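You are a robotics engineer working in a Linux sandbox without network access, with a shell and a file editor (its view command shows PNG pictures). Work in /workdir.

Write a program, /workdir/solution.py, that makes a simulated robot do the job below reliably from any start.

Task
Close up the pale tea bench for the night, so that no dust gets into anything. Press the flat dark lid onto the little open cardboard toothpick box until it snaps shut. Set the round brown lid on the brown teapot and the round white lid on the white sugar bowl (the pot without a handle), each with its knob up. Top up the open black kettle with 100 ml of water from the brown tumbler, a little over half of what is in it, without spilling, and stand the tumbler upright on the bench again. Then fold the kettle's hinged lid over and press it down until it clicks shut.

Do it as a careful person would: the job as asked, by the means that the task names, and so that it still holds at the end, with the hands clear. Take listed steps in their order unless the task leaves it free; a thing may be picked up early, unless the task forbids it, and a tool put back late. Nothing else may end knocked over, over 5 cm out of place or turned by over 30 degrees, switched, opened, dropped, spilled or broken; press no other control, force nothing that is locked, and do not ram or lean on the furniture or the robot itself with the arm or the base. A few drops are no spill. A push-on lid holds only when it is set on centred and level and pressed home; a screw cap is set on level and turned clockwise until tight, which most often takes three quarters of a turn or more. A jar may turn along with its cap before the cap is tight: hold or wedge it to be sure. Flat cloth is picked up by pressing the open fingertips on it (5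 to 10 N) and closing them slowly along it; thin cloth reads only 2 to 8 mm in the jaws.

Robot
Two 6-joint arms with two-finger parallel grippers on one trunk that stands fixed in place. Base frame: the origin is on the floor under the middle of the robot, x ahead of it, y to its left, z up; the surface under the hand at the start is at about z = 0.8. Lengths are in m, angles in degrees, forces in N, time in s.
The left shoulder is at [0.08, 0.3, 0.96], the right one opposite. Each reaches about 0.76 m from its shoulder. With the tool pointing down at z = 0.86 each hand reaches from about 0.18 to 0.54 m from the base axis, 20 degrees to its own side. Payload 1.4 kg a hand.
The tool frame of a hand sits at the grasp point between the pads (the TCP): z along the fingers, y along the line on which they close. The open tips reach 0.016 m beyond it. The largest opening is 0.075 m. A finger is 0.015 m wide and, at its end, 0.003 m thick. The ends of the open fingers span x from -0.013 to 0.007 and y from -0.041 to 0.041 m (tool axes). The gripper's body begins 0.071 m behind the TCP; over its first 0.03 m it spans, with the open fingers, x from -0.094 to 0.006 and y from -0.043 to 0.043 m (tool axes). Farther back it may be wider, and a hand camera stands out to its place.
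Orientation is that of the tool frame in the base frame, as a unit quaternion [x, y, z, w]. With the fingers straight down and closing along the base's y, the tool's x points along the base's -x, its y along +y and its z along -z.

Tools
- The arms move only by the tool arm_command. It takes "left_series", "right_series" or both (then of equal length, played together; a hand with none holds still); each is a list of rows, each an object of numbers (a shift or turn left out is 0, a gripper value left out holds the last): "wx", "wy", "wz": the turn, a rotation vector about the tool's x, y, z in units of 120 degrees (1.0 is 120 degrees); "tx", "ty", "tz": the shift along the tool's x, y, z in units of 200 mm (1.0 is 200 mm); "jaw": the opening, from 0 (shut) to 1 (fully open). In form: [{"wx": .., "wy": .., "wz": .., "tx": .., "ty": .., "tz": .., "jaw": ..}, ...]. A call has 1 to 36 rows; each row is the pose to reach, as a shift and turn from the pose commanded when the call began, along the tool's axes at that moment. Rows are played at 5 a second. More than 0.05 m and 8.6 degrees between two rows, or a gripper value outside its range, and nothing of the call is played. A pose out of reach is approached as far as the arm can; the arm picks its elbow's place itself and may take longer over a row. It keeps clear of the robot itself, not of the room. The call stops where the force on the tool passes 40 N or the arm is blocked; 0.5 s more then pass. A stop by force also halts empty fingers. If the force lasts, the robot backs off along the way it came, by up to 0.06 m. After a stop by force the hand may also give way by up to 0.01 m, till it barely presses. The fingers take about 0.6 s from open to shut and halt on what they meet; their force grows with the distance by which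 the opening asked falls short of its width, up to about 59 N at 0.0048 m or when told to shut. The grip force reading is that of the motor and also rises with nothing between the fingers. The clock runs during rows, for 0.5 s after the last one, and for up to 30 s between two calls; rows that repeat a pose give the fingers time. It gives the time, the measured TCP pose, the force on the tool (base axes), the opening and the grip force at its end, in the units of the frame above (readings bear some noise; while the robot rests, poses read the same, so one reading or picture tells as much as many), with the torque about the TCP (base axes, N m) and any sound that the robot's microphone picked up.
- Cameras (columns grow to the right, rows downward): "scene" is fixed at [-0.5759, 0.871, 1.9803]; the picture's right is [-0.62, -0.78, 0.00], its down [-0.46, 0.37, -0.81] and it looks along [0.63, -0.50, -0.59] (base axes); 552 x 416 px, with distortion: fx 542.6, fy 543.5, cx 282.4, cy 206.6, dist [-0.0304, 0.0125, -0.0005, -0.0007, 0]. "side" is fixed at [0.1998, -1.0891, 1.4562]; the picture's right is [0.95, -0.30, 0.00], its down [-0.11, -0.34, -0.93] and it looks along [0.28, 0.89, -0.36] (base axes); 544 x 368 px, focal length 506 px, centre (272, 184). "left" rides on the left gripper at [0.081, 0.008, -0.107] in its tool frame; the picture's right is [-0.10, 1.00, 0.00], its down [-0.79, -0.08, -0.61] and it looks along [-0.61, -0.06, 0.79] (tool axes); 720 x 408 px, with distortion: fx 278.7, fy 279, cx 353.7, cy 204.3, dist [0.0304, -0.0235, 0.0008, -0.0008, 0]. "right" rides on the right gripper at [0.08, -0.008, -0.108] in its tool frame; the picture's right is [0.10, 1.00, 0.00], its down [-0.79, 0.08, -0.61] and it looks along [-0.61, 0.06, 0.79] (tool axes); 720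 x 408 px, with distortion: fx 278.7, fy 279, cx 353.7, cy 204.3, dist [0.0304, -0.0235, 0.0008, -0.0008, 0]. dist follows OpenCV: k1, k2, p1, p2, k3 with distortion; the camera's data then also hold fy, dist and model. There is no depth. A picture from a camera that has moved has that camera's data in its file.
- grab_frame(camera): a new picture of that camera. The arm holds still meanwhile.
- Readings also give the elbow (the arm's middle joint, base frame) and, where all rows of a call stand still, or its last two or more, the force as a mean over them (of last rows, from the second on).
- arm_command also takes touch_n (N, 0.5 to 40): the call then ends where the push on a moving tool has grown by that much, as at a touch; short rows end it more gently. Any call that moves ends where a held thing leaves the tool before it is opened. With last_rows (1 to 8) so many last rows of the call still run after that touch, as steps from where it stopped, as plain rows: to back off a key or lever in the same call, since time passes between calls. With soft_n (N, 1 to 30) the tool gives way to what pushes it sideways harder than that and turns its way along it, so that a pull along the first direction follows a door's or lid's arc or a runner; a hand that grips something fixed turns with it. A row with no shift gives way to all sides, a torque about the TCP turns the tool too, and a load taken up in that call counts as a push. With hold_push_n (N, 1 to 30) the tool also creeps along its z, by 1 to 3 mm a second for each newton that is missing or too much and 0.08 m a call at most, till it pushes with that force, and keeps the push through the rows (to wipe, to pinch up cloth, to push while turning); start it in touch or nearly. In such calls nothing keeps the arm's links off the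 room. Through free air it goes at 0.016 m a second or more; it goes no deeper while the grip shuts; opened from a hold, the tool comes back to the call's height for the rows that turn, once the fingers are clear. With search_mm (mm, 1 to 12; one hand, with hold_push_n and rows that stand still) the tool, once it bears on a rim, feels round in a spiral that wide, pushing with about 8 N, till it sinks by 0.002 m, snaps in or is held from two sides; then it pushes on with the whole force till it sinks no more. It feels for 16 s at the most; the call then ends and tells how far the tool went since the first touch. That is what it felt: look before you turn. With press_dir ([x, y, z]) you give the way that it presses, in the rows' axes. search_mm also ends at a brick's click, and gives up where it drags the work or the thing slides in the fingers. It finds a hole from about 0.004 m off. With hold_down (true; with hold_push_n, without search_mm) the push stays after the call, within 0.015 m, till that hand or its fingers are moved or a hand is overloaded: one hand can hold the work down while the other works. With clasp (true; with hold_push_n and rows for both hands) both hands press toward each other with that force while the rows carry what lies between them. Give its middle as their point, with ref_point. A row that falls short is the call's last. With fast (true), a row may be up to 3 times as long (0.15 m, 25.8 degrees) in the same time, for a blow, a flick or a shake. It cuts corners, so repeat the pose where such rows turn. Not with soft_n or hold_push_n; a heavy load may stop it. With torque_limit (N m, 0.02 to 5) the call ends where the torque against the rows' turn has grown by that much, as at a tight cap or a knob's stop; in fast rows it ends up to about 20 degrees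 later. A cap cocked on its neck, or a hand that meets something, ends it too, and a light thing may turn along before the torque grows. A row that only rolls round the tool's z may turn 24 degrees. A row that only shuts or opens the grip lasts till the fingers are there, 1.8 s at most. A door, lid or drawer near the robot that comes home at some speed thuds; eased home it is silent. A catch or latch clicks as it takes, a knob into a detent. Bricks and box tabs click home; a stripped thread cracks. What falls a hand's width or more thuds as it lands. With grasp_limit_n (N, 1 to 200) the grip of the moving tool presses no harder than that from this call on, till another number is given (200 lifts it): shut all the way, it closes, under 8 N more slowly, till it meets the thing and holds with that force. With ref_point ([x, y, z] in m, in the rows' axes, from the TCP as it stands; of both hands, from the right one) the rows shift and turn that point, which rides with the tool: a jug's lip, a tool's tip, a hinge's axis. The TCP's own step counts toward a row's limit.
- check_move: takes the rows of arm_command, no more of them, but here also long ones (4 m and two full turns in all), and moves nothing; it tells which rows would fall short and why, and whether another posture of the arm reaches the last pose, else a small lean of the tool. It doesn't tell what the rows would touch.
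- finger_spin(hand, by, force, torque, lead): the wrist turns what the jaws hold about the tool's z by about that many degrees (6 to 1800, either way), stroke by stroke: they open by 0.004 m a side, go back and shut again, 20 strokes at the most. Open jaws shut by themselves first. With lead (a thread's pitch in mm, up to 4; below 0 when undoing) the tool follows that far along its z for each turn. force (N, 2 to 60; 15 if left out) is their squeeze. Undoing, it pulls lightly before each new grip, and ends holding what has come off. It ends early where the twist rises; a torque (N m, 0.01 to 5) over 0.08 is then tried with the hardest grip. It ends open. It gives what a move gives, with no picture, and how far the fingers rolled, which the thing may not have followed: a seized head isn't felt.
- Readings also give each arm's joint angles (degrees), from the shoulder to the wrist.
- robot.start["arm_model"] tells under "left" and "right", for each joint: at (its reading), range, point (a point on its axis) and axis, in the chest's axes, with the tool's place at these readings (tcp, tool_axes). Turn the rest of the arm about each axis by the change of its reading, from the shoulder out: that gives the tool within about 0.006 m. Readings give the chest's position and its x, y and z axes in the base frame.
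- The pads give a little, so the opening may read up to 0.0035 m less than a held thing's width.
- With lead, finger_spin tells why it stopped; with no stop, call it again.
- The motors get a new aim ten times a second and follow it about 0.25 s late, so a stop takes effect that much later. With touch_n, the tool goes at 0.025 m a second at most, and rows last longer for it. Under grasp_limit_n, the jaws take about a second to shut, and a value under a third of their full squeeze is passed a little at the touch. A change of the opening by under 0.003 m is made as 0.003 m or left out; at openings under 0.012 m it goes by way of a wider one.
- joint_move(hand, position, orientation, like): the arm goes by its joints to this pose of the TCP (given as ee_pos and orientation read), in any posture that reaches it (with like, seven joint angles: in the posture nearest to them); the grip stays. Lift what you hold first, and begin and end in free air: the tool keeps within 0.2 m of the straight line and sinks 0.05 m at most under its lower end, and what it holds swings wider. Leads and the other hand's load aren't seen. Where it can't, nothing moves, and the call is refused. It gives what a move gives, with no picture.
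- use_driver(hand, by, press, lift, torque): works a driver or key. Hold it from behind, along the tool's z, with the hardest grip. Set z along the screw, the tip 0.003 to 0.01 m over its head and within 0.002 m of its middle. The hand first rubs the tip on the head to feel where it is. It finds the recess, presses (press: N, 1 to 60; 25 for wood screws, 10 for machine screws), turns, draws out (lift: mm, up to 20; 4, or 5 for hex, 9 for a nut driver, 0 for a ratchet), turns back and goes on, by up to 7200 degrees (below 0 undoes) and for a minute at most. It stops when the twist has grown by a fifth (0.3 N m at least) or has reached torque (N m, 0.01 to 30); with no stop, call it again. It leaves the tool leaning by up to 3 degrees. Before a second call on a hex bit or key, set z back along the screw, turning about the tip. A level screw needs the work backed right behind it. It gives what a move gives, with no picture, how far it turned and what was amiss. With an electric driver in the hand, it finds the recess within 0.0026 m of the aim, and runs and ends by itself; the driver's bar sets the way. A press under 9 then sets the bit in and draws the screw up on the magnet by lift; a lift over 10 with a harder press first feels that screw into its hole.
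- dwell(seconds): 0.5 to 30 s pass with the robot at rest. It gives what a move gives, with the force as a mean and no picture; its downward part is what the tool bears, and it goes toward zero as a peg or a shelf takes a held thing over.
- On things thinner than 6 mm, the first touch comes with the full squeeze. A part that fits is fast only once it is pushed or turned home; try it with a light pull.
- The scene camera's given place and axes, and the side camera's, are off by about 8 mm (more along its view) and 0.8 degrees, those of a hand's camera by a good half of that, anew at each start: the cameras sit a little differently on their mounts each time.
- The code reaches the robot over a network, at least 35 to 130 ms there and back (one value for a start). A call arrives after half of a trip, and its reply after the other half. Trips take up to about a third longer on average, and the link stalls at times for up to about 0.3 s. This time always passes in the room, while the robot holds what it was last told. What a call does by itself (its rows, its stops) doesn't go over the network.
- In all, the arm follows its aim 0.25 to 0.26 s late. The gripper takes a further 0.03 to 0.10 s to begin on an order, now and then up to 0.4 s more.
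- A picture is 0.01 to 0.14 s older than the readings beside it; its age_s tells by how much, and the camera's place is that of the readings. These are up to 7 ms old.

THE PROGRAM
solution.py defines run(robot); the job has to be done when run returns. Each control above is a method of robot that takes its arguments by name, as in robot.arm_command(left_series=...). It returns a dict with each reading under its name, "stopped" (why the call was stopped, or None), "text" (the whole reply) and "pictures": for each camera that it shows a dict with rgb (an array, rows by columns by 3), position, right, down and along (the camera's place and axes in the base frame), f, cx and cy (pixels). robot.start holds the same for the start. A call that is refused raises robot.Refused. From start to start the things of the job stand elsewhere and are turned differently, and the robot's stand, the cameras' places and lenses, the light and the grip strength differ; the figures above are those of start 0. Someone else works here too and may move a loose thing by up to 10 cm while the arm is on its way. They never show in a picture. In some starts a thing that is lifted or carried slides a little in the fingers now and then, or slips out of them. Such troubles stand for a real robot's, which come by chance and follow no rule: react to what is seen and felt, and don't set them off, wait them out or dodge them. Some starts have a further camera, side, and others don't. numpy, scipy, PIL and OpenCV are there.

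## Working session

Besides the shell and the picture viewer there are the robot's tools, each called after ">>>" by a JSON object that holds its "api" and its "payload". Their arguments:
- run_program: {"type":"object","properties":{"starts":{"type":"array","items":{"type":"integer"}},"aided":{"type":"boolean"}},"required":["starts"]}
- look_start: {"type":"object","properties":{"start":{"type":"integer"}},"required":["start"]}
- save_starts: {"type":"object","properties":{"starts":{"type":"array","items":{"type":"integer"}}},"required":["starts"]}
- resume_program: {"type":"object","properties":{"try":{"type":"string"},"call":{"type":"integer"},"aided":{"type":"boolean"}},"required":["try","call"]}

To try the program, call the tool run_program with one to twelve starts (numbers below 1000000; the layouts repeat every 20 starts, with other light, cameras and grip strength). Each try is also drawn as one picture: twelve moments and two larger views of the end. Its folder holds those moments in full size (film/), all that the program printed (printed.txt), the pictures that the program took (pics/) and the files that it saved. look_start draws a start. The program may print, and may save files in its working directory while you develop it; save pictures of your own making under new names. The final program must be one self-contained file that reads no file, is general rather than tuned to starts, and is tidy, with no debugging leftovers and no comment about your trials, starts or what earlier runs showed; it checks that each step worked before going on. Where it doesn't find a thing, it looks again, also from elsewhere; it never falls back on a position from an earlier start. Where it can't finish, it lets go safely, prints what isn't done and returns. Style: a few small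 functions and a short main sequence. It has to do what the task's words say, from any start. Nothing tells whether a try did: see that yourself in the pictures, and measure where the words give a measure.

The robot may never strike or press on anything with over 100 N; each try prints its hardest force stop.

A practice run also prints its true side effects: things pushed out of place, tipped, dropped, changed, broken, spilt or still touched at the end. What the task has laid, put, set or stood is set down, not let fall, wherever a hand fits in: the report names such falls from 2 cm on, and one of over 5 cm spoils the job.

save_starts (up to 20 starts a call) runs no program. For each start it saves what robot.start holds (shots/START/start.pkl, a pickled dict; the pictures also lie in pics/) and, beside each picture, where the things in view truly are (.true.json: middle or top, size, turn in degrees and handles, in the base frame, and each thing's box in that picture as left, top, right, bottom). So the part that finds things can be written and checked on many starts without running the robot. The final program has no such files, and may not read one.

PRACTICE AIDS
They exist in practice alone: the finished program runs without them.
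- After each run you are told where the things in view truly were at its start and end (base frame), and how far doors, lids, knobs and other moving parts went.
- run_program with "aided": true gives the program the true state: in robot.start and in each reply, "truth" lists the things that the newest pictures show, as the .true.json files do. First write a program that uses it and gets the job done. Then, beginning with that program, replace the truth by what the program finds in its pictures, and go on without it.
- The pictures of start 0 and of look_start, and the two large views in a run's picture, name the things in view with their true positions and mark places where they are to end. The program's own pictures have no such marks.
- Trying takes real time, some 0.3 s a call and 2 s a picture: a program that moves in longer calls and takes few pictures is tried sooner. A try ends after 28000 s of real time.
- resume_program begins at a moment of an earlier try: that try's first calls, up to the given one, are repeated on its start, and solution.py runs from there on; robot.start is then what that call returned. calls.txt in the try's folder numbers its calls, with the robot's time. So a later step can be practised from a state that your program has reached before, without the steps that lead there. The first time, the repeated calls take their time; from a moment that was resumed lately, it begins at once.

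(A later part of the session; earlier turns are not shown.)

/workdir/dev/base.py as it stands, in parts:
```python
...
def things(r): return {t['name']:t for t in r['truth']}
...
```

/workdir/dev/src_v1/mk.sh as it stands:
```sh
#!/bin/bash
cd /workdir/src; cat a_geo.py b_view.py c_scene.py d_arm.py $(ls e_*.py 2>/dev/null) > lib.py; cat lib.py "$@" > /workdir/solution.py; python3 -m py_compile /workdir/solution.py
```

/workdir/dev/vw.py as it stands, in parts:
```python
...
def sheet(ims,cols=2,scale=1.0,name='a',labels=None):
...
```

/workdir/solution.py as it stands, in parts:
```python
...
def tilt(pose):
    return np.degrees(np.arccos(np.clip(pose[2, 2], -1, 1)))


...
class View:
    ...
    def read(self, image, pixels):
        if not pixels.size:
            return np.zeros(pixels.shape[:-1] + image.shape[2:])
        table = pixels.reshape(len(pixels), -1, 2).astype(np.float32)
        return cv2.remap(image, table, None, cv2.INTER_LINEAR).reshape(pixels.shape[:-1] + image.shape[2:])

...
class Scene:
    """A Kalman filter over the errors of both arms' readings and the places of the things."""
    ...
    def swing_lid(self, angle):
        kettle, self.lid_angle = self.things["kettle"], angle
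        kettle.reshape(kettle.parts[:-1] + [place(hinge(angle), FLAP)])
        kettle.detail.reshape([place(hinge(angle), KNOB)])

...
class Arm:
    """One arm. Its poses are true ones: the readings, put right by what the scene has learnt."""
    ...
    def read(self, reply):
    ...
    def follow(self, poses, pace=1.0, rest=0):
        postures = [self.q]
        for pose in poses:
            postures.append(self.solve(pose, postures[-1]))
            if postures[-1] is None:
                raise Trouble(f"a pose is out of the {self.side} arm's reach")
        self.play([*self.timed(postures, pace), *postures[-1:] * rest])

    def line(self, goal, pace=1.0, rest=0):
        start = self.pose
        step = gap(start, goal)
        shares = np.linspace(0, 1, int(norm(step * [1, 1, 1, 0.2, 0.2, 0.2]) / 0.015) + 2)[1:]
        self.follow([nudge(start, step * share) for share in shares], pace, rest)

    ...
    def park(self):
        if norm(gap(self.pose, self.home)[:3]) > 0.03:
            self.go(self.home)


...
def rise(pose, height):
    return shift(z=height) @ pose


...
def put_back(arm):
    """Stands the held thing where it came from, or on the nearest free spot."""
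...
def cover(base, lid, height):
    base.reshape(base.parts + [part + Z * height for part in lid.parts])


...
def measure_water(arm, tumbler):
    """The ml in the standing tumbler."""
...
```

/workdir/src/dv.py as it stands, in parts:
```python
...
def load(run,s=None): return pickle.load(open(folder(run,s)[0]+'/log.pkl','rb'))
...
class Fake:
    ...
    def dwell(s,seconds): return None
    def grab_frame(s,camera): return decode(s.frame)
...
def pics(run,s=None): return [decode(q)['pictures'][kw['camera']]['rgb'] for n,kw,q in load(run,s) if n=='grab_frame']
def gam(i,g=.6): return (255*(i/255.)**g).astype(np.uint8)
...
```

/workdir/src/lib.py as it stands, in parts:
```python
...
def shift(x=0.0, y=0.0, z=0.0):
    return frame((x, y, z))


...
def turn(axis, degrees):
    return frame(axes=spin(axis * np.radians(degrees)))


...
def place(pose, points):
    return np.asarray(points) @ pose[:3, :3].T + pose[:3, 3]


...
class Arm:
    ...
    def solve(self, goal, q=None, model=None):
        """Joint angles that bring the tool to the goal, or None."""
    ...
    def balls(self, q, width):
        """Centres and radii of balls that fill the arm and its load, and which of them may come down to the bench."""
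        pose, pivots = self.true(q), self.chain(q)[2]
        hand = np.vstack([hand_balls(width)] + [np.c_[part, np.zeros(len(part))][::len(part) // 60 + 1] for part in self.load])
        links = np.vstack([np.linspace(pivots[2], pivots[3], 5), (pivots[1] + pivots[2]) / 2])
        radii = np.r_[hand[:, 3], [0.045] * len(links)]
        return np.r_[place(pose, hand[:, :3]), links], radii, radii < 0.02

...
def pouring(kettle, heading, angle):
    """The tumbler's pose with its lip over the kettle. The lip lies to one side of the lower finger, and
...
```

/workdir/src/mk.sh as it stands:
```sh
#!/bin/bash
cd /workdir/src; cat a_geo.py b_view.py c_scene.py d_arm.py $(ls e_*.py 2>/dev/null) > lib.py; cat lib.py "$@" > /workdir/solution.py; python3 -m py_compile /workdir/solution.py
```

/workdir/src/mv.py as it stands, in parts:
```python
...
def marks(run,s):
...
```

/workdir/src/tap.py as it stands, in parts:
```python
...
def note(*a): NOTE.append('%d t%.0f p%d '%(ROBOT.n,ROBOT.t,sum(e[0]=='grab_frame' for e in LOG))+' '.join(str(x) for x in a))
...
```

View /workdir/view/a.png

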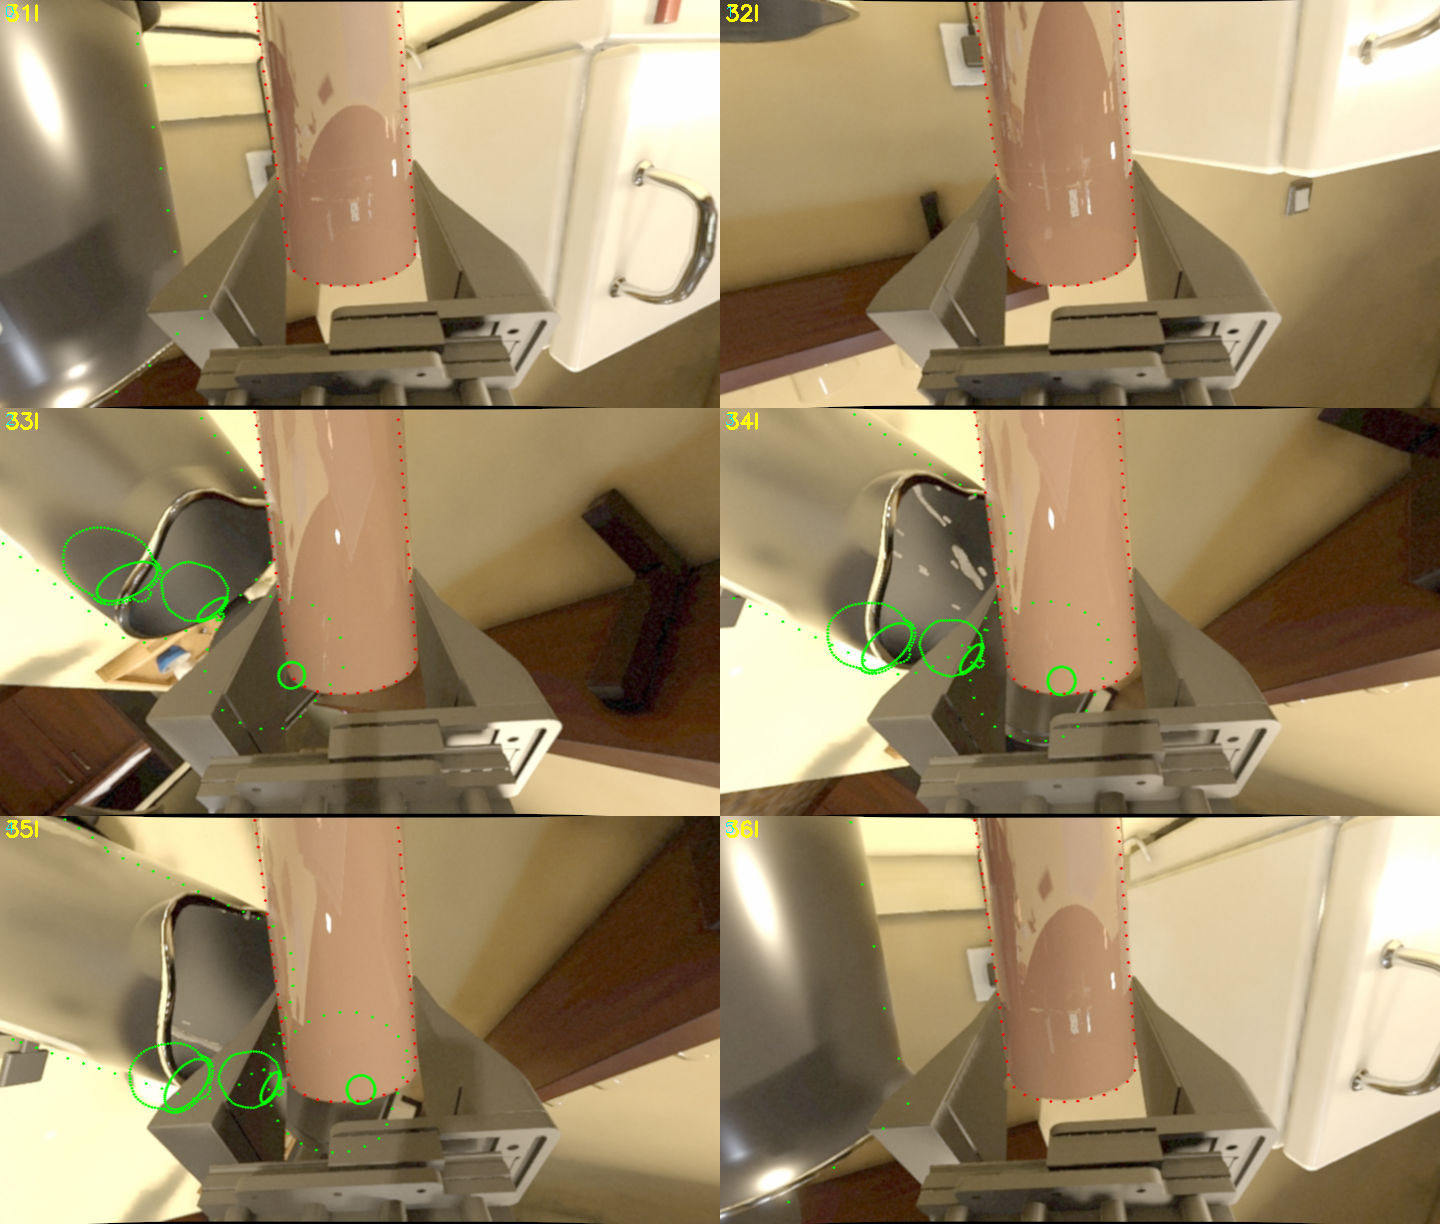

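```bash
cd /workdir/src; export OMP_NUM_THREADS=1; cat > /tmp/v.py <<'E'
from dv import *
ims=[]
for s,fs in ((11,['08_208s','09_251s','10_314s']),):
    for f in fs:
        i=cv2.imread(f'/workdir/runs/032_start{s}/film/{f}.png')[...,::-1]; print(i.shape)
        ims.append(cv2.resize(gam(i[190:416,130:380].copy(),.8),None,fx=2.5,fy=2.5,interpolation=cv2.INTER_CUBIC))
for f in sorted(glob.glob('/workdir/runs/032_start16/film/*'))[-4:-1]:
    i=cv2.imread(f)[...,::-1]; print(f)
    ims.append(cv2.resize(gam(i[190:416,130:380].copy(),.8),None,fx=2.5,fy=2.5,interpolation=cv2.INTER_CUBIC))
sheet(ims,3)
E
PYTHONPATH=. python3 /tmp/v.py; cat x9.py x8.py; head -5 ../runs/032_start11/calls.txt; sed -n 154,186p ../runs/032_start11/calls.txt | cut -c1-200
```

```text
def cases(a):
    rng=np.random.default_rng(1); out=[]
    while len(out)<8:
        seat=shift(rng.uniform(.33,.43),rng.uniform(0.03,.15),.88)@turn(Z,rng.uniform(-70,40)); held=inv(shift(z=.003)@pointing(0,15)@shift(z=-.016)); c=grid([-1,1],[-1,1])[len(out)%4]
        if strain(a,[seat@shift(.02,0,.08)@inv(held)]+[seat@hooking(c,*stop)@inv(held) for stop in HOOK])<9: out.append((seat,held,c))
    return out
def _run(robot):
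    scene=Scene(); arms=[Arm(robot,scene,s) for s in('left','right')]; a=arms[0]; R=[]
    for b in arms: b.line(shift(-0.02,0,0.06)@b.pose); b.line(b.home)
    for k,(seat,held,c) in enumerate(cases(a)):
        for v,(ff,rest) in enumerate([((0,.3),1),((0,.3),3),((.8,.3),1),((.8,.3),3),((1.1,.3),2)]):
            FF[:]=ff
            a.play(a.timed([a.q,a.solve(seat@shift(.02,0,.08)@inv(held))],1))
            for i,stop in enumerate(HOOK):
                t=seat@hooking(c,*stop)@inv(held); a.line(t,.3,rest=rest)
                low=np.r_[c*[.031,.0185],0]
                e=(place(inv(seat)@a.pose@held,low)-place(inv(seat)@t@held,low))*1000
                R.append((k,v,i,*(e*[*c,1]),norm(gap(a.pose,t)[3:])*57.3))
            pickle.dump(np.array(R),open('R.pkl','wb'))

def _run(robot):
    scene = Scene()
    for arm in [Arm(robot, scene, side) for side in ("left", "right")]:
        arm.line(shift(-0.02, 0, 0.04) @ arm.pose); arm.line(arm.home)
    survey(scene, scene.things.values(), least=3)
    lid,box=scene.things['box lid'],scene.things['box']
    arm=fetch_lid(scene,lid,box,.013,25); o=scene.arms[1]
    arm.go(shift(.36,.05,1.1)@pointing(-55,100))
    c=(arm.pose@arm.held)[:3,3]; n=-(arm.pose@arm.held)[:3,2]; V=[]
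    for yaw,lean,roll in grid(np.arange(0,121,15),np.arange(0,121,15),np.arange(-180,180,30)):
        t=pointing(yaw,lean)@turn(Z,roll); cam=t@o.mount
        for dx,dy in grid([0,-.5,.5],[0,-.4]):
            d=cam[:3,:3]@[dx,dy,1]; d/=norm(d)
            if -d@n>.7: V.append((d@n,shift(*c-.13*d-cam[:3,3])@t))
    V.sort(key=lambda v:v[0]); k=0
    for s,p in V[::3]:
        if strain(o,[p],least=.01)<12:
            try: o.go(p); o.picture(); k+=1; note(s)
            except Trouble as t: note(t)
            if k>3: break
1 1.5 s arm_command
2 3.7 s arm_command
3 3.8 s grab_frame
4 4.9 s dwell
5 5.8 s arm_command
154 233.9 s arm_command
155 235.1 s arm_command
156 236.2 s arm_command
157 236.3 s grab_frame
158 237.4 s dwell
159 241.8 s arm_command
160 241.9 s grab_frame
161 243.0 s dwell
162 250.8 s arm_command
163 252.6 s arm_command
164 252.7 s grab_frame
165 253.7 s dwell
166 255.3 s arm_command
167 257.1 s arm_command
168 258.9 s arm_command
169 258.9 s grab_frame
170 260.0 s dwell
171 261.2 s arm_command
172 262.4 s arm_command
173 263.5 s arm_command
174 263.6 s grab_frame
175 264.7 s dwell
176 265.7 s arm_command
177 266.4 s arm_command
178 267.2 s arm_command
179 268.0 s arm_command
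180 268.8 s arm_command
181 269.5 s arm_command
182 270.3 s arm_command
183 274.1 s arm_command
184 281.9 s arm_command
185 283.7 s arm_command
186 287.4 s arm_commandTraceback (most recent call last):
  File "/tmp/v.py", line 1, in <module>
    from dv import *
  File "/workdir/src/dv.py", line 2, in <module>
    from lib import *
  File "/workdir/src/lib.py", line 9, in <module>
    import cv2
ModuleNotFoundError: No module named 'cv2'
```

View /workdir/view/a.png

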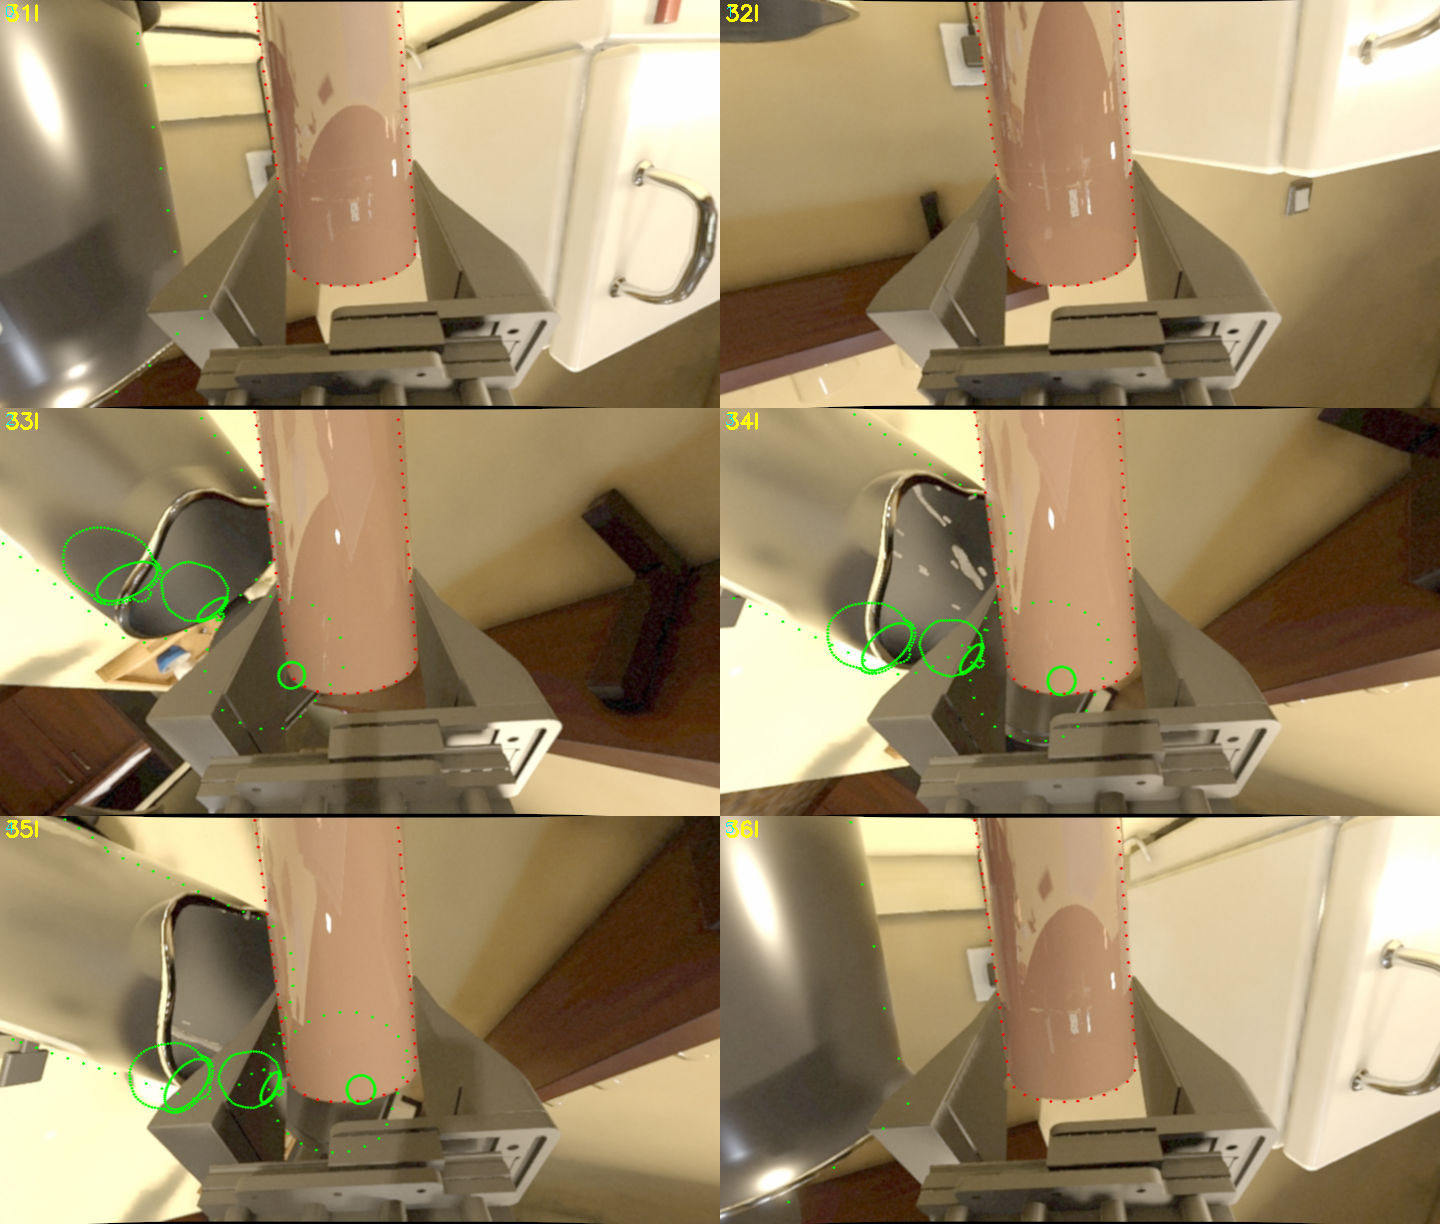

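```bash
cd /workdir/src; export OMP_NUM_THREADS=1; PYTHONPATH=$PYTHONPATH:. python3 /tmp/v.py
```

```text
(400, 640, 3)
(400, 640, 3)
(400, 640, 3)
/workdir/runs/032_start16/film/08_210s.png
/workdir/runs/032_start16/film/09_253s.png
/workdir/runs/032_start16/film/10_320s.png
```

View /workdir/view/a.png

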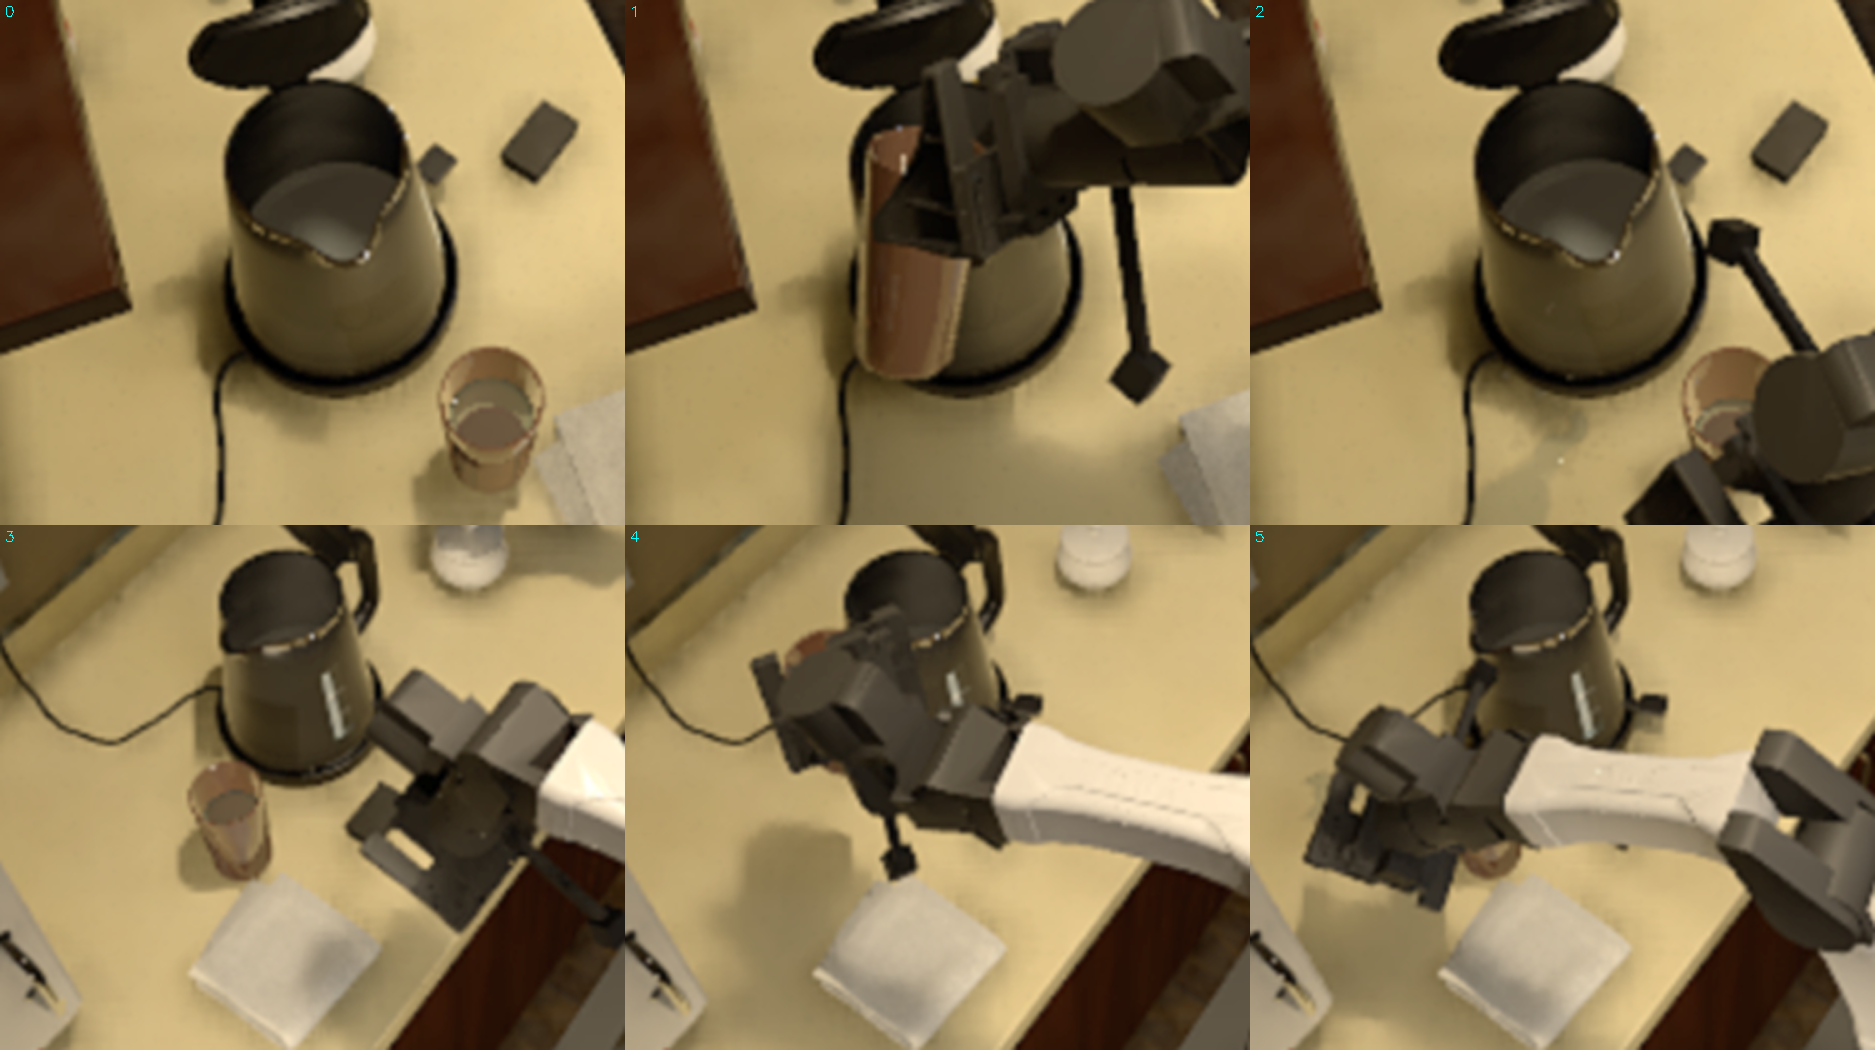

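```bash
cd /workdir/src; export OMP_NUM_THREADS=1; grep -l "pour" x*.py; for r in 011 012 013 014 015; do ls -d ../runs/${r}_*; done; cat x5.py; ls ../runs/012_start*/pics | head -80 | tr '\n' ' '
```

```text
x4.py
x5.py
../runs/011_start5
../runs/012_start3
../runs/013_start12
../runs/014_start17
../runs/015_start17
def level(arm,cup):
    arm.go(mouth_view(arm,cup)); l=water_level(arm.picture(),cup.pose); print('level',l,l and content(l)); return l
def run(robot):
    robot=Tap(robot)
    try:
        scene=begin(robot); arm,R=scene.arms; cup,kettle=scene.things['tumbler'],scene.things['kettle']
        V=content(level(arm,cup)); plan=plan_pour(arm,kettle,cup); A=angle_keeping(V-100); print(plan,A)
        home=frame(cup.pose[:3,3])@turn(Z,arm.heading(cup.pose[:3,3])); grip=inv(cup.pose)@home@TUMBLER_GRIP
        approach(arm,cup,grip,(0.09,0.055))
        goal=cup.pose@grip; arm.line(goal,0.5); arm.settle(goal,1.5,3)
        r=arm.set_jaws(0,grasp_limit_n=50); home=frame(cup.pose[:3,3])@turn(Z,arm.heading(cup.pose[:3,3]))
        held=inv(arm.pose)@home; cup.stands=cup.loose=False; p0=arm.pose
        arm.bear(Z*5.5); arm.line(rise(p0,0.02),.5); prior=np.diag((np.array([3,1,3,1,4,1])/[1000,1000,1000,57,57,57])**2)
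        def hand(): h2=in_hand(arm,cup,held,prior); return None if h2 is None else mm(held,h2)
        print('held',hand(),arm.width)
        arm.load=[place(held,p) for p in cup.parts]
        P=lambda a:shift(-.1,.1,-.04)@pouring(kettle,plan,a)@inv(held)
        up=rise(home,.22)@inv(held); arm.line(up,.6)
        arm.line(P(42),.5); arm.settle(P(42),4,4,1,3); print('n',robot.n,hand()); mark('tip',robot.n)
        for a in [52]+list(A-np.array([13,9,6,3.5,2,1,.4,0,0,0,0,0,0,0,0])):
            r=arm.line(P(a),.3)
            arm.picture()
            print('%.1f %.1f %.1f'%(r['time_s'],a,tilt(arm.pose@held)),TRUTH['smoked tumbler'].get('tilt'),end=' | ')
        print('n',robot.n,hand())
        for w in (P(55),P(42),up): arm.line(w,.5)
        arm.line(rise(home,.012)@inv(held),.6); arm.settle(rise(home,.01)@inv(held),2,4)
        for h in(.003,-.002): r=arm.line(rise(home,h)@inv(held),.4)
        arm.relax(); arm.set_jaws(JAW); arm.load=[]; cup.stands=cup.loose=True
        arm.line(arm.pose@shift(z=-.09),.6); scene.look(arm,cup); level(arm,cup); print('n',robot.n)
        arm.go(arm.around(-22,.28,1.06,52)); print(scene.look(arm,kettle)); arm.set_jaws(0,grasp_limit_n=10)
        F=lambda a,lean:pushing(arm,kettle,a)
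        arm.go(F(104,72)@shift(z=-.1)); arm.line(F(104,72),.6); arm.settle(F(104,72),3,tries=3); arm.picture(); print('n',robot.n)
        lid=lambda:TRUTH['kettle lid']['now']
        for A in([92,80,70],[60,50,40],[30,20,10],[4],[0],[-2]):
            arm.follow([F(a,np.interp(a,[10,90],[55,72])) for a in A],.4); arm.picture(); print(A[-1],lid(),arm.force,arm.heard,end=' | ')
        for i in range(10):
            r=arm.bear(-2.5*Z); arm.picture(); print(i,lid(),arm.force,mm(F(0,55),arm.pose)[:3],arm.heard,end=' | ')
            if 'click' in arm.heard: break
        arm.relax(); arm.line(rise(arm.pose,.04)); arm.go(arm.around(-22,.28,1.06,52)); arm.set_jaws(JAW); arm.picture(); print(lid())
    finally: dump()
000_left.json 000_left.png 000_right.json 000_right.png 000_scene.json 000_scene.png 000_side.json 000_side.png 007_left.json 007_left.png 011_right.json 011_right.png 015_left.json 015_left.png 018_right.json 018_right.png 020_left.json 020_left.png 022_right.json 022_right.png 025_left.json 025_left.png 031_left.json 031_left.png 034_left.json 034_left.png 041_left.json 041_left.png 047_left.json 047_left.png 049_left.json 049_left.png 051_left.json 051_left.png 054_left.json 054_left.png 056_left.json 056_left.png 058_left.json 058_left.png 062_left.json 062_left.png 065_left.json 065_left.png 069_left.json 069_left.png 072_left.json 072_left.png 076_left.json 076_left.png 079_left.json 079_left.png 083_left.json 083_left.png 084_left.json 084_left.png 097_left.json 097_left.png 100_left.json 100_left.png 
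```

```bash
cd /workdir/src; export OMP_NUM_THREADS=1; cat > /tmp/v.py <<'E'
from dv import *
ims=[]
for s,ps in ((11,[34,35]),(16,[37,38]),(12,[33,34]),(13,[36,37])):
    P=pics(32,s)
    for p in ps: ims.append(cv2.resize(gam(P[p-1][30:300,80:330].copy(),.6),None,fx=1.9,fy=1.9,interpolation=cv2.INTER_CUBIC))
sheet(ims,4)
E
PYTHONPATH=$PYTHONPATH:. python3 /tmp/v.py
```

```text
(no output)
```

View /workdir/view/a.png

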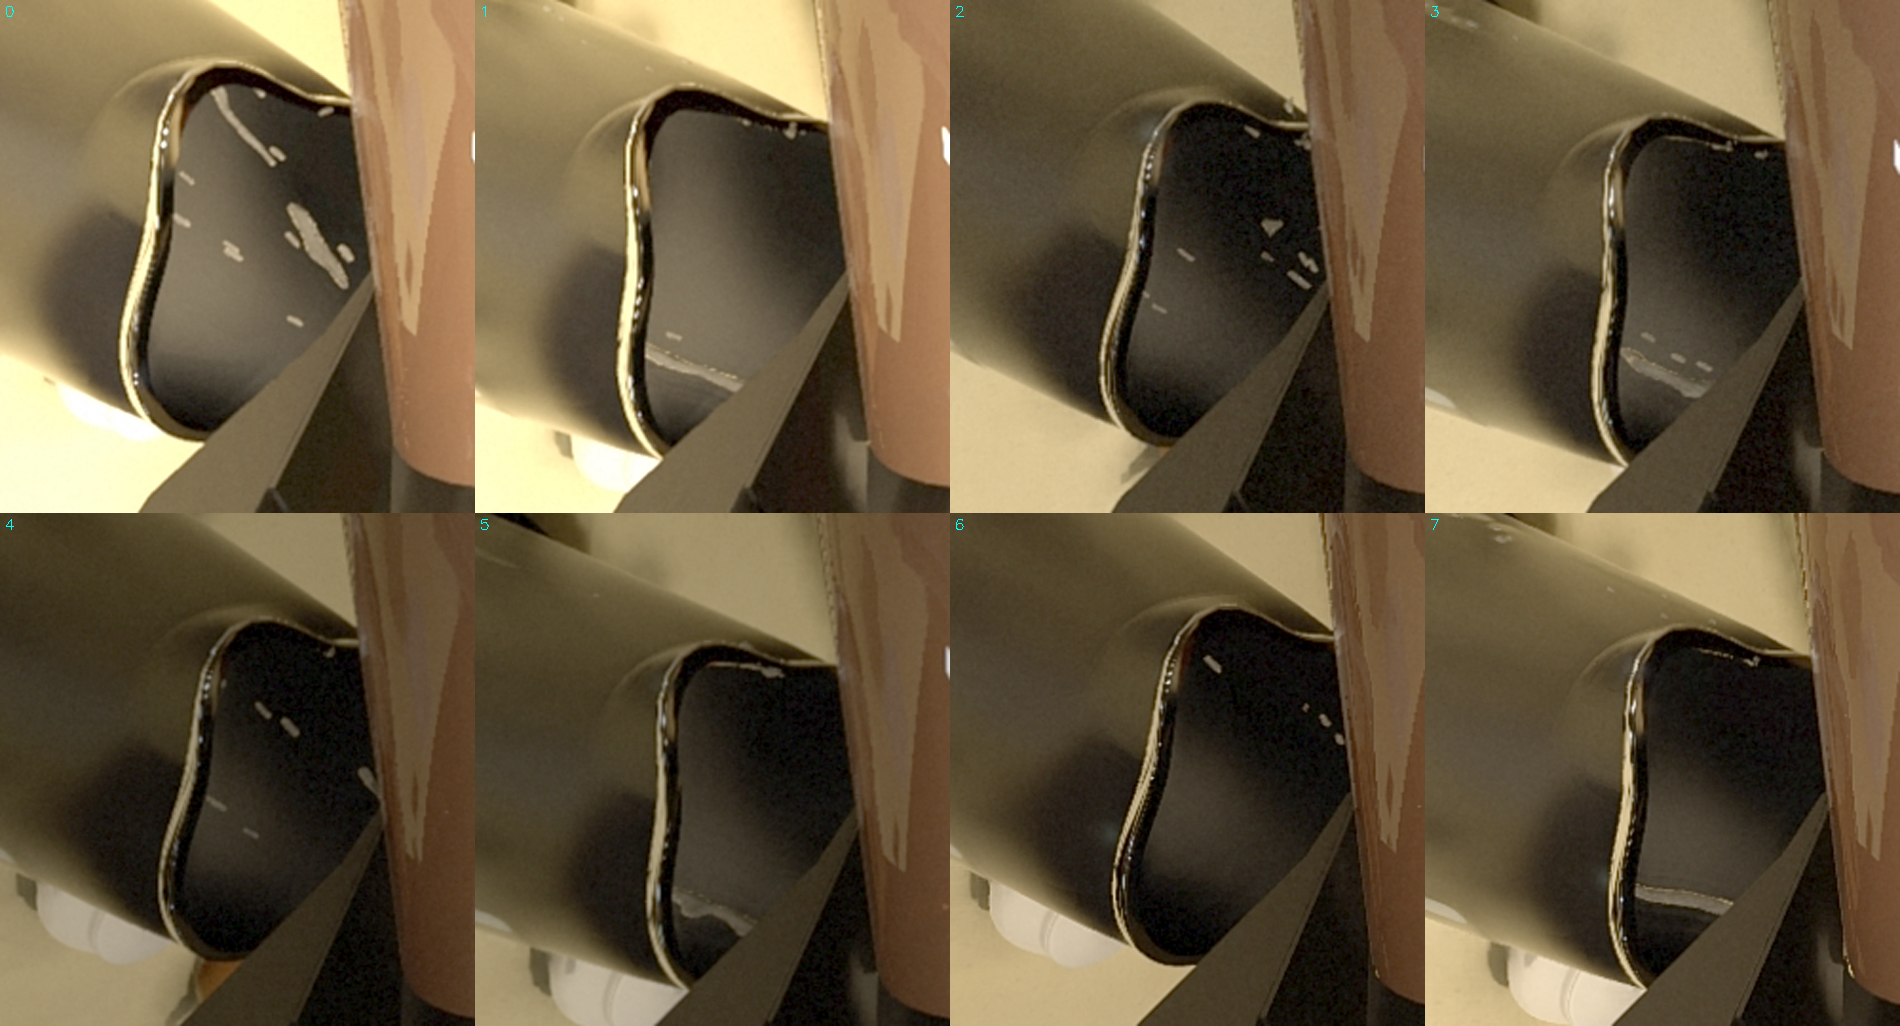

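```bash
cd /workdir/src; export OMP_NUM_THREADS=1; cat > t44.py <<'E'
from mv import *
for run,s,p in ((32,11,33),(32,12,32),(32,13,35)):
  for n,sc,a,T in marks(run,s):
    if n==p:
        k=sc.things['kettle']; print(s,k.pose[:3,3]*1000)
        for heading in (40,50,60):
          for lat in (0,-.012):
            row=[]
            for fwd in (0,.01,.02):
                r=[]
                for ang in (48,55,61,68,75):
                    pose=pouring(k,heading,ang); d=(k.pose@turn(Z,heading))[:3,:3]
                    pose=shift(*d@[-lat,-fwd,0])@pose@inv(a.held); q=a.solve(pose)
                    if q is None: r.append(np.nan); continue
                    c,rad,_=a.balls(q,a.width); c=place(inv(k.pose),c)
                    D=np.array([(c@w[:,:3].T+w[:,3]).max(1)-rad for w in k.walls])
                    r.append('%3.0f/%3.0f'%(D[0].min()*1000,D[len(k.parts)-1].min()*1000))
                row.append(' '.join(map(str,r)))
            print(heading,'%6.3f'%lat,' | '.join(row))
        break
E
python3 t44.py
```

```text
11 [590.7  65.7 800. ]
40  0.000  18/ 45  21/ 35  21/ 33  21/ 31  22/ 30 |  17/ 38  21/ 29  21/ 26  21/ 24  22/ 24 |  17/ 32  21/ 23  21/ 20  21/ 18  22/ 17
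40 -0.012  17/ 36  21/ 26  21/ 24  21/ 22  22/ 21 |  17/ 29  21/ 20  21/ 17  21/ 15  22/ 15 |  17/ 23  21/ 14  21/ 11  21/  9  22/  8
50  0.000  21/ 53  21/ 42  21/ 38  21/ 36  22/ 35 |  17/ 45  21/ 34  21/ 31  21/ 28  22/ 27 |  17/ 38  21/ 26  21/ 23  21/ 20  22/ 19
50 -0.012  20/ 45  21/ 34  21/ 31  21/ 28  22/ 27 |  17/ 38  21/ 26  21/ 23  21/ 20  22/ 19 |  17/ 30  21/ 19  21/ 15  21/ 13  22/ 12
60  0.000  24/ 59  21/ 48  21/ 41  22/ 35  25/ 32 |  17/ 51  21/ 39  21/ 35  21/ 30  22/ 27 |  17/ 42  21/ 31  21/ 27  21/ 24  22/ 23
60 -0.012  23/ 51  21/ 38  21/ 31  21/ 24  22/ 21 |  17/ 45  21/ 33  21/ 26  21/ 20  22/ 16 |  17/ 36  21/ 25  21/ 21  21/ 18  22/ 17
12 [540.  221.5 800. ]
40  0.000  18/ 45  21/ 35  21/ 33  21/ 31  22/ 30 |  17/ 38  21/ 29  21/ 26  21/ 24  22/ 24 |  17/ 32  21/ 23  21/ 20  21/ 18  22/ 17
40 -0.012  17/ 36  21/ 26  21/ 24  21/ 22  22/ 21 |  17/ 29  21/ 20  21/ 17  21/ 15  22/ 15 |  17/ 23  21/ 14  21/ 11  21/  9  22/  8
50  0.000  21/ 53  21/ 42  21/ 38  21/ 36  22/ 35 |  17/ 45  21/ 34  21/ 31  21/ 28  22/ 27 |  17/ 38  21/ 26  21/ 23  21/ 20  22/ 19
50 -0.012  20/ 45  21/ 34  21/ 31  21/ 28  22/ 27 |  17/ 38  21/ 26  21/ 23  21/ 20  22/ 19 |  17/ 30  21/ 19  21/ 15  21/ 13  22/ 12
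60  0.000  24/ 59  21/ 48  21/ 41  22/ 35  25/ 32 |  17/ 51  21/ 39  21/ 36  21/ 31  22/ 28 |  17/ 42  21/ 31  21/ 27  21/ 24  22/ 23
60 -0.012  23/ 51  21/ 38  21/ 31  21/ 25  22/ 21 |  17/ 45  21/ 33  21/ 26  21/ 20  22/ 17 |  17/ 36  21/ 25  21/ 21  21/ 18  22/ 17
13 [641.1 167.9 800. ]
40  0.000  18/ 45  21/ 35  21/ 33  21/ 31  22/ 30 |  17/ 38  21/ 29  21/ 26  21/ 24  22/ 24 |  17/ 32  21/ 23  21/ 20  21/ 18  22/ 17
40 -0.012  17/ 36  21/ 26  21/ 24  21/ 22  22/ 21 |  17/ 29  21/ 20  21/ 17  21/ 15  22/ 15 |  17/ 23  21/ 14  21/ 11  21/  9  22/  8
50  0.000  21/ 53  21/ 42  21/ 38  21/ 36  22/ 35 |  17/ 45  21/ 34  21/ 31  21/ 28  22/ 27 |  17/ 38  21/ 26  21/ 23  21/ 20  22/ 19
50 -0.012  20/ 45  21/ 34  21/ 31  21/ 28  22/ 27 |  17/ 38  21/ 26  21/ 23  21/ 20  22/ 19 |  17/ 30  21/ 19  21/ 15  21/ 13  22/ 12
60  0.000  24/ 59  21/ 48  21/ 41  22/ 35  24/ 31 |  17/ 51  21/ 39  21/ 35  21/ 30  22/ 27 |  17/ 42  21/ 31  21/ 27  21/ 24  22/ 23
60 -0.012  23/ 51  21/ 38  21/ 30  21/ 24  22/ 21 |  17/ 45  21/ 33  21/ 26  21/ 20  22/ 16 |  17/ 36  21/ 25  21/ 21  21/ 18  22/ 17
```

```bash
cd /workdir/src; export OMP_NUM_THREADS=1; cat > mkx.py <<'E'
"mkx.py run start pic xfile [python assignments]: solution that restores the mark of that picture, then runs xfile's _run(scene)"
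from dv import *
import base64,zlib,subprocess
run,s,p,x=sys.argv[1:5]; L=load(run,s); st={k:v for k,v in L[0][2].items() if k not in('pictures','truth')}
marks=[];n=0;mounts={}
for name,kw,q in L[1:]:
    n+=name=='grab_frame'
    if name=='mark':
        mounts[q['side']]=q['mount']
        if n==int(p): mark=q
def plain(o):
    if isinstance(o,np.ndarray): return o.tolist()
    if isinstance(o,np.generic): return o.item()
    if isinstance(o,dict): return {k:plain(v) for k,v in o.items()}
    if isinstance(o,(list,tuple)): return [plain(v) for v in o]
    return o
open('_restore.py','w').write(f'''
SAVED={plain((st,mark,mounts))!r}
def restore(robot):
    global camera_mount
    st,q,mounts=SAVED; now=robot.start; robot.start={{**st,'pictures':{{'left':0,'right':0}}}}; V=View
    camera_mount=lambda *a:(1,np.eye(4)); globals()['View']=lambda p:None
    sc=Scene(); arms={{x:Arm(robot,sc,x) for x in('left','right')}}; globals()['View']=V
    for a,qq,l in zip(sc.arms,q['q'],q['lash']): a.q=np.array(qq); a.lash=l; a.mount=np.array(mounts[a.side]); a.read(robot.dwell(seconds=.5) if 'left_ee_pos' not in now else now); a.command=a.reading
    sc.state=np.array(q['state']); sc.cov=np.array(q['cov'])
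    a=arms[q['side']]; a.thing=q['thing'] and sc.things[q['thing']]; a.held=q['held'] and np.array(q['held']); a.shut=bool(a.thing)
    if q['lid']!=sc.lid_angle: sc.swing_lid(q['lid'])
    for k,(s_,su,lo,n) in q['flags'].items():
        t=sc.things[k]; t.stands,t.sure,t.loose=s_,su,lo
        if n>len(t.parts):
            l,h={{'box':('box lid',.013),'teapot':('teapot lid',.087),'sugar bowl':('sugar lid',.058)}}[k]; cover(t,sc.things[l],h)
    return sc,a
def _run(robot): experiment(robot,*restore(robot))
'''+open(x).read()+'\n'+'\n'.join(sys.argv[5:])+'\n')
subprocess.run(['./mk.sh','tap.py','_restore.py'])
E
cat > x10.py <<'E'
def experiment(robot,scene,arm):
    kettle=scene.things['kettle']; heading=50; A=73.7
    d=(kettle.pose@turn(Z,heading))[:3,:3]
    tipped=lambda a: shift(*d@[LAT,-np.interp(a,[42,48,55,65,75],FWD)/1000,0])@pouring(kettle,heading,a)@inv(arm.held)
    def snap(): robot.grab_frame(camera='left')
    for a,pace in SEQ:
        a=a if a>0 else A+a
        start=tilt(arm.pose@arm.held)
        if abs(a-start)>8: arm.follow([tipped(b) for b in np.linspace(start,a,6)[1:]],pace)
        else: arm.line(tipped(a),pace)
        snap(); note(a,'%.1f'%tilt(arm.pose@arm.held))
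    arm.follow([tipped(55), tipped(42)], 0.5); snap()
    arm.line(shift(-.02,.1,.03)@tipped(20),.6); snap(); robot.grab_frame(camera='scene')
    arm.line(rise(scene.things['tumbler'].pose@inv(arm.held),.2),.7)
    if MEASURE:
        put_back(arm); print('left',measure_water(arm,scene.things['tumbler'])); arm.park(); robot.grab_frame(camera='scene')
MEASURE=True; LAT=0; FWD=[0]*5
SEQ=[(48,.3),(-6,1),(-3.5,.3),(-2,.3),(-1,.3),(-.4,.3),(0,.3),(0,.3),(0,.3),(0,.3)]
E
python3 mkx.py 32 11 33 x10.py; tail -5 ../solution.py | cut -c1-150
```

```text
        put_back(arm); print('left',measure_water(arm,scene.things['tumbler'])); arm.park(); robot.grab_frame(camera='scene')
MEASURE=True; LAT=0; FWD=[0]*5
SEQ=[(48,.3),(-6,1),(-3.5,.3),(-2,.3),(-1,.3),(-.4,.3),(0,.3),(0,.3),(0,.3),(0,.3)]
```

>>> {"api": "resume_program", "payload": {"try": "032_start11", "call": 165}}

```text
start 11: the program crashed; ended at 282 s after 29 calls; force stops 0; side effects: smoked tumbler is still touched; picture: runs/033_start11/film.png
truly, at the start (base frame, m): empty toothpick box middle [0.394, 0.008, 0.81], turned 34.0 degrees; teapot lid middle [0.472, -0.279, 0.816], turned -177.0 degrees; brown teapot middle [0.602, -0.318, 0.847], turned -84.0 degrees; sugar bowl lid middle [0.417, -0.103, 0.818], turned 153.0 degrees; sugar bowl middle [0.542, -0.137, 0.832], turned -1.0 degrees; smoked tumbler middle [0.53, 0.23, 0.865], turned 90.0 degrees; kettle middle [0.59, 0.037, 0.914], turned -90.0 degrees; tea bench top [0.53, -0.2, 0.8], turned 90.0 degrees; kettle lid middle [0.591, 0.015, 1.072], turned to 82.0 degrees (shut 0.0, open 82.0); white guest towel middle [0.424, 0.29, 0.812], its own corners [[0.478, 0.228, 0.803], [0.481, 0.233, 0.809], [0.503, 0.247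, 0.807], [0.479, 0.226, 0.819]], 29% lying open; toothpick box lid middle [0.38, 0.13, 0.804], turned 90.0 degrees; towel warmer switch middle [0.538, 0.49, 0.834], turned to -7.0 degrees (shut -7.0, open 7.0); blue teacup middle [0.45, -0.6, 0.836], turned -140.0 degrees; kettle switch middle [0.493, 0.013, 0.838], turned to 0.0 degrees (shut 0.0, open 14.0); kettle base middle [0.59, 0.068, 0.811], turned -90.0 degrees; towel chest top drawer middle [0.515, 0.56, 0.646], slid to 0.0 (shut 0.0, open 0.37)
truly, at the end (base frame, m): empty toothpick box middle [0.402, 0.01, 0.81], turned 34.0 degrees; teapot lid middle [0.604, -0.323, 0.903], turned -147.0 degrees; brown teapot middle [0.602, -0.318, 0.847], turned -84.0 degrees; sugar bowl lid middle [0.542, -0.137, 0.876], turned 138.0 degrees; sugar bowl middle [0.542, -0.137, 0.832], turned -1.0 degrees; smoked tumbler middle [0.535, 0.229, 0.917], turned 94.0 degrees; kettle middle [0.59, 0.037, 0.914], turned -90.0 degrees; tea bench top [0.53, -0.2, 0.8], turned 90.0 degrees; kettle lid middle [0.591, 0.015, 1.072], turned to 81.9 degrees (shut 0.0, open 82.0); white guest towel middle [0.424, 0.29, 0.812], its own corners [[0.478, 0.228, 0.803], [0.481, 0.233, 0.809], [0.503, 0.247, 0.807], [0.479, 0.226, 0.819]], 29% lying open; kettle base middle [0.59, 0.068, 0.811], turned -90.0 degrees; kettle switch middle [0.493, 0.013, 0.838], turned to 0.0 degrees (shut 0.0, open 14.0); toothpick box lid middle [0.402, 0.01, 0.817], turned 33.0 degrees; kettle base cord middle [0.786, 0.194, 0.827]; towel warmer switch middle [0.538, 0.49, 0.834], turned to -7.0 degrees (shut -7.0, open 7.0); kettle base plug middle [0.878, 0.22, 0.97], turned -90.0 degrees
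truly, parts that move: kettle lid turns from 0 (shut) to 82 (open) degrees: 82 at the start, 81.9 to 82 on the way, 81.9 at the end; towel warmer switch turns from -7 (shut) to 7 (open) degrees: -7 at the start, -7 to -7 on the way, -7 at the end; kettle switch turns from 0 (shut) to 14 (open) degrees: 0 at the start, 0 to 0 on the way, 0 at the end; towel chest top drawer slides from 0 (shut) to 370 (open) mm: 0 at the start, 0 to 0 on the way, 0 at the end; dial turns from 0 (shut) to 355 (open) degrees: 0 at the start, 0 to 0 on the way, 0 at the end; towel warmer door turns from 0 (shut) to 110 (open) degrees: 0 at the start, 0 to 0 on the way, 0 at the end; teapot cupboard left door turns from 0 (shut) to 95 (open) degrees: 0 at the start, 0 to 0 on the way, 0 at the end
run(ROBOT)
         ~~~~^^^^^^^
  File "solution.py", line 1375, in _run
    def _run(robot): experiment(robot,*restore(robot))
                     ~~~~~~~~~~^^^^^^^^^^^^^^^^^^^^^^^
  File "solution.py", line 1391, in experiment
    put_back(arm); print('left',measure_water(arm,scene.things['tumbler'])); arm.park(); robot.grab_frame(camera='scene')
    ~~~~~~~~^^^^^
  File "solution.py", line 917, in put_back
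    check_hold(arm)
    ~~~~~~~~~~^^^^^
  File "solution.py", line 1330, in g
    try: r=f(*a,**k)
           ~^^^^^^^^
  File "solution.py", line 859, in check_hold
    view, thing = arm.picture(), arm.thing
                  ~~~~~~~~~~~^^
  File "solution.py", line 1348, in _picture
    v=_pic(arm); sc=arm.scene
  File "solution.py", line 733, in picture
    self.bench_colour = view.bench_colour()
                        ~~~~~~~~~~~~~~~~~^^
  File "solution.py", line 182, in bench_colour
    colours = colours[colours[:, 1] > np.percentile(colours[:, 1], 40)]
                                      ~~~~~~~~~~~~~^^^^^^^^^^^^^^^^^^^
    return _quantile_unchecked(
        a, q, axis, out, overwrite_input, method, keepdims, weights)
    return _ureduce(a,
                    func=_quantile_ureduce_func,
    ...<5 lines>...
                    overwrite_input=overwrite_input,
                    method=method)
    r = func(a, **kwargs)
    result = _quantile(arr,
                       quantiles=q,
    ...<2 lines>...
                       out=out,
                       weights=wgt)
    slices_having_nans = np.isnan(arr[-1, ...])
                                  ~~~^^^^^^^^^
IndexError: index -1 is out of bounds for axis 0 with size 0
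```

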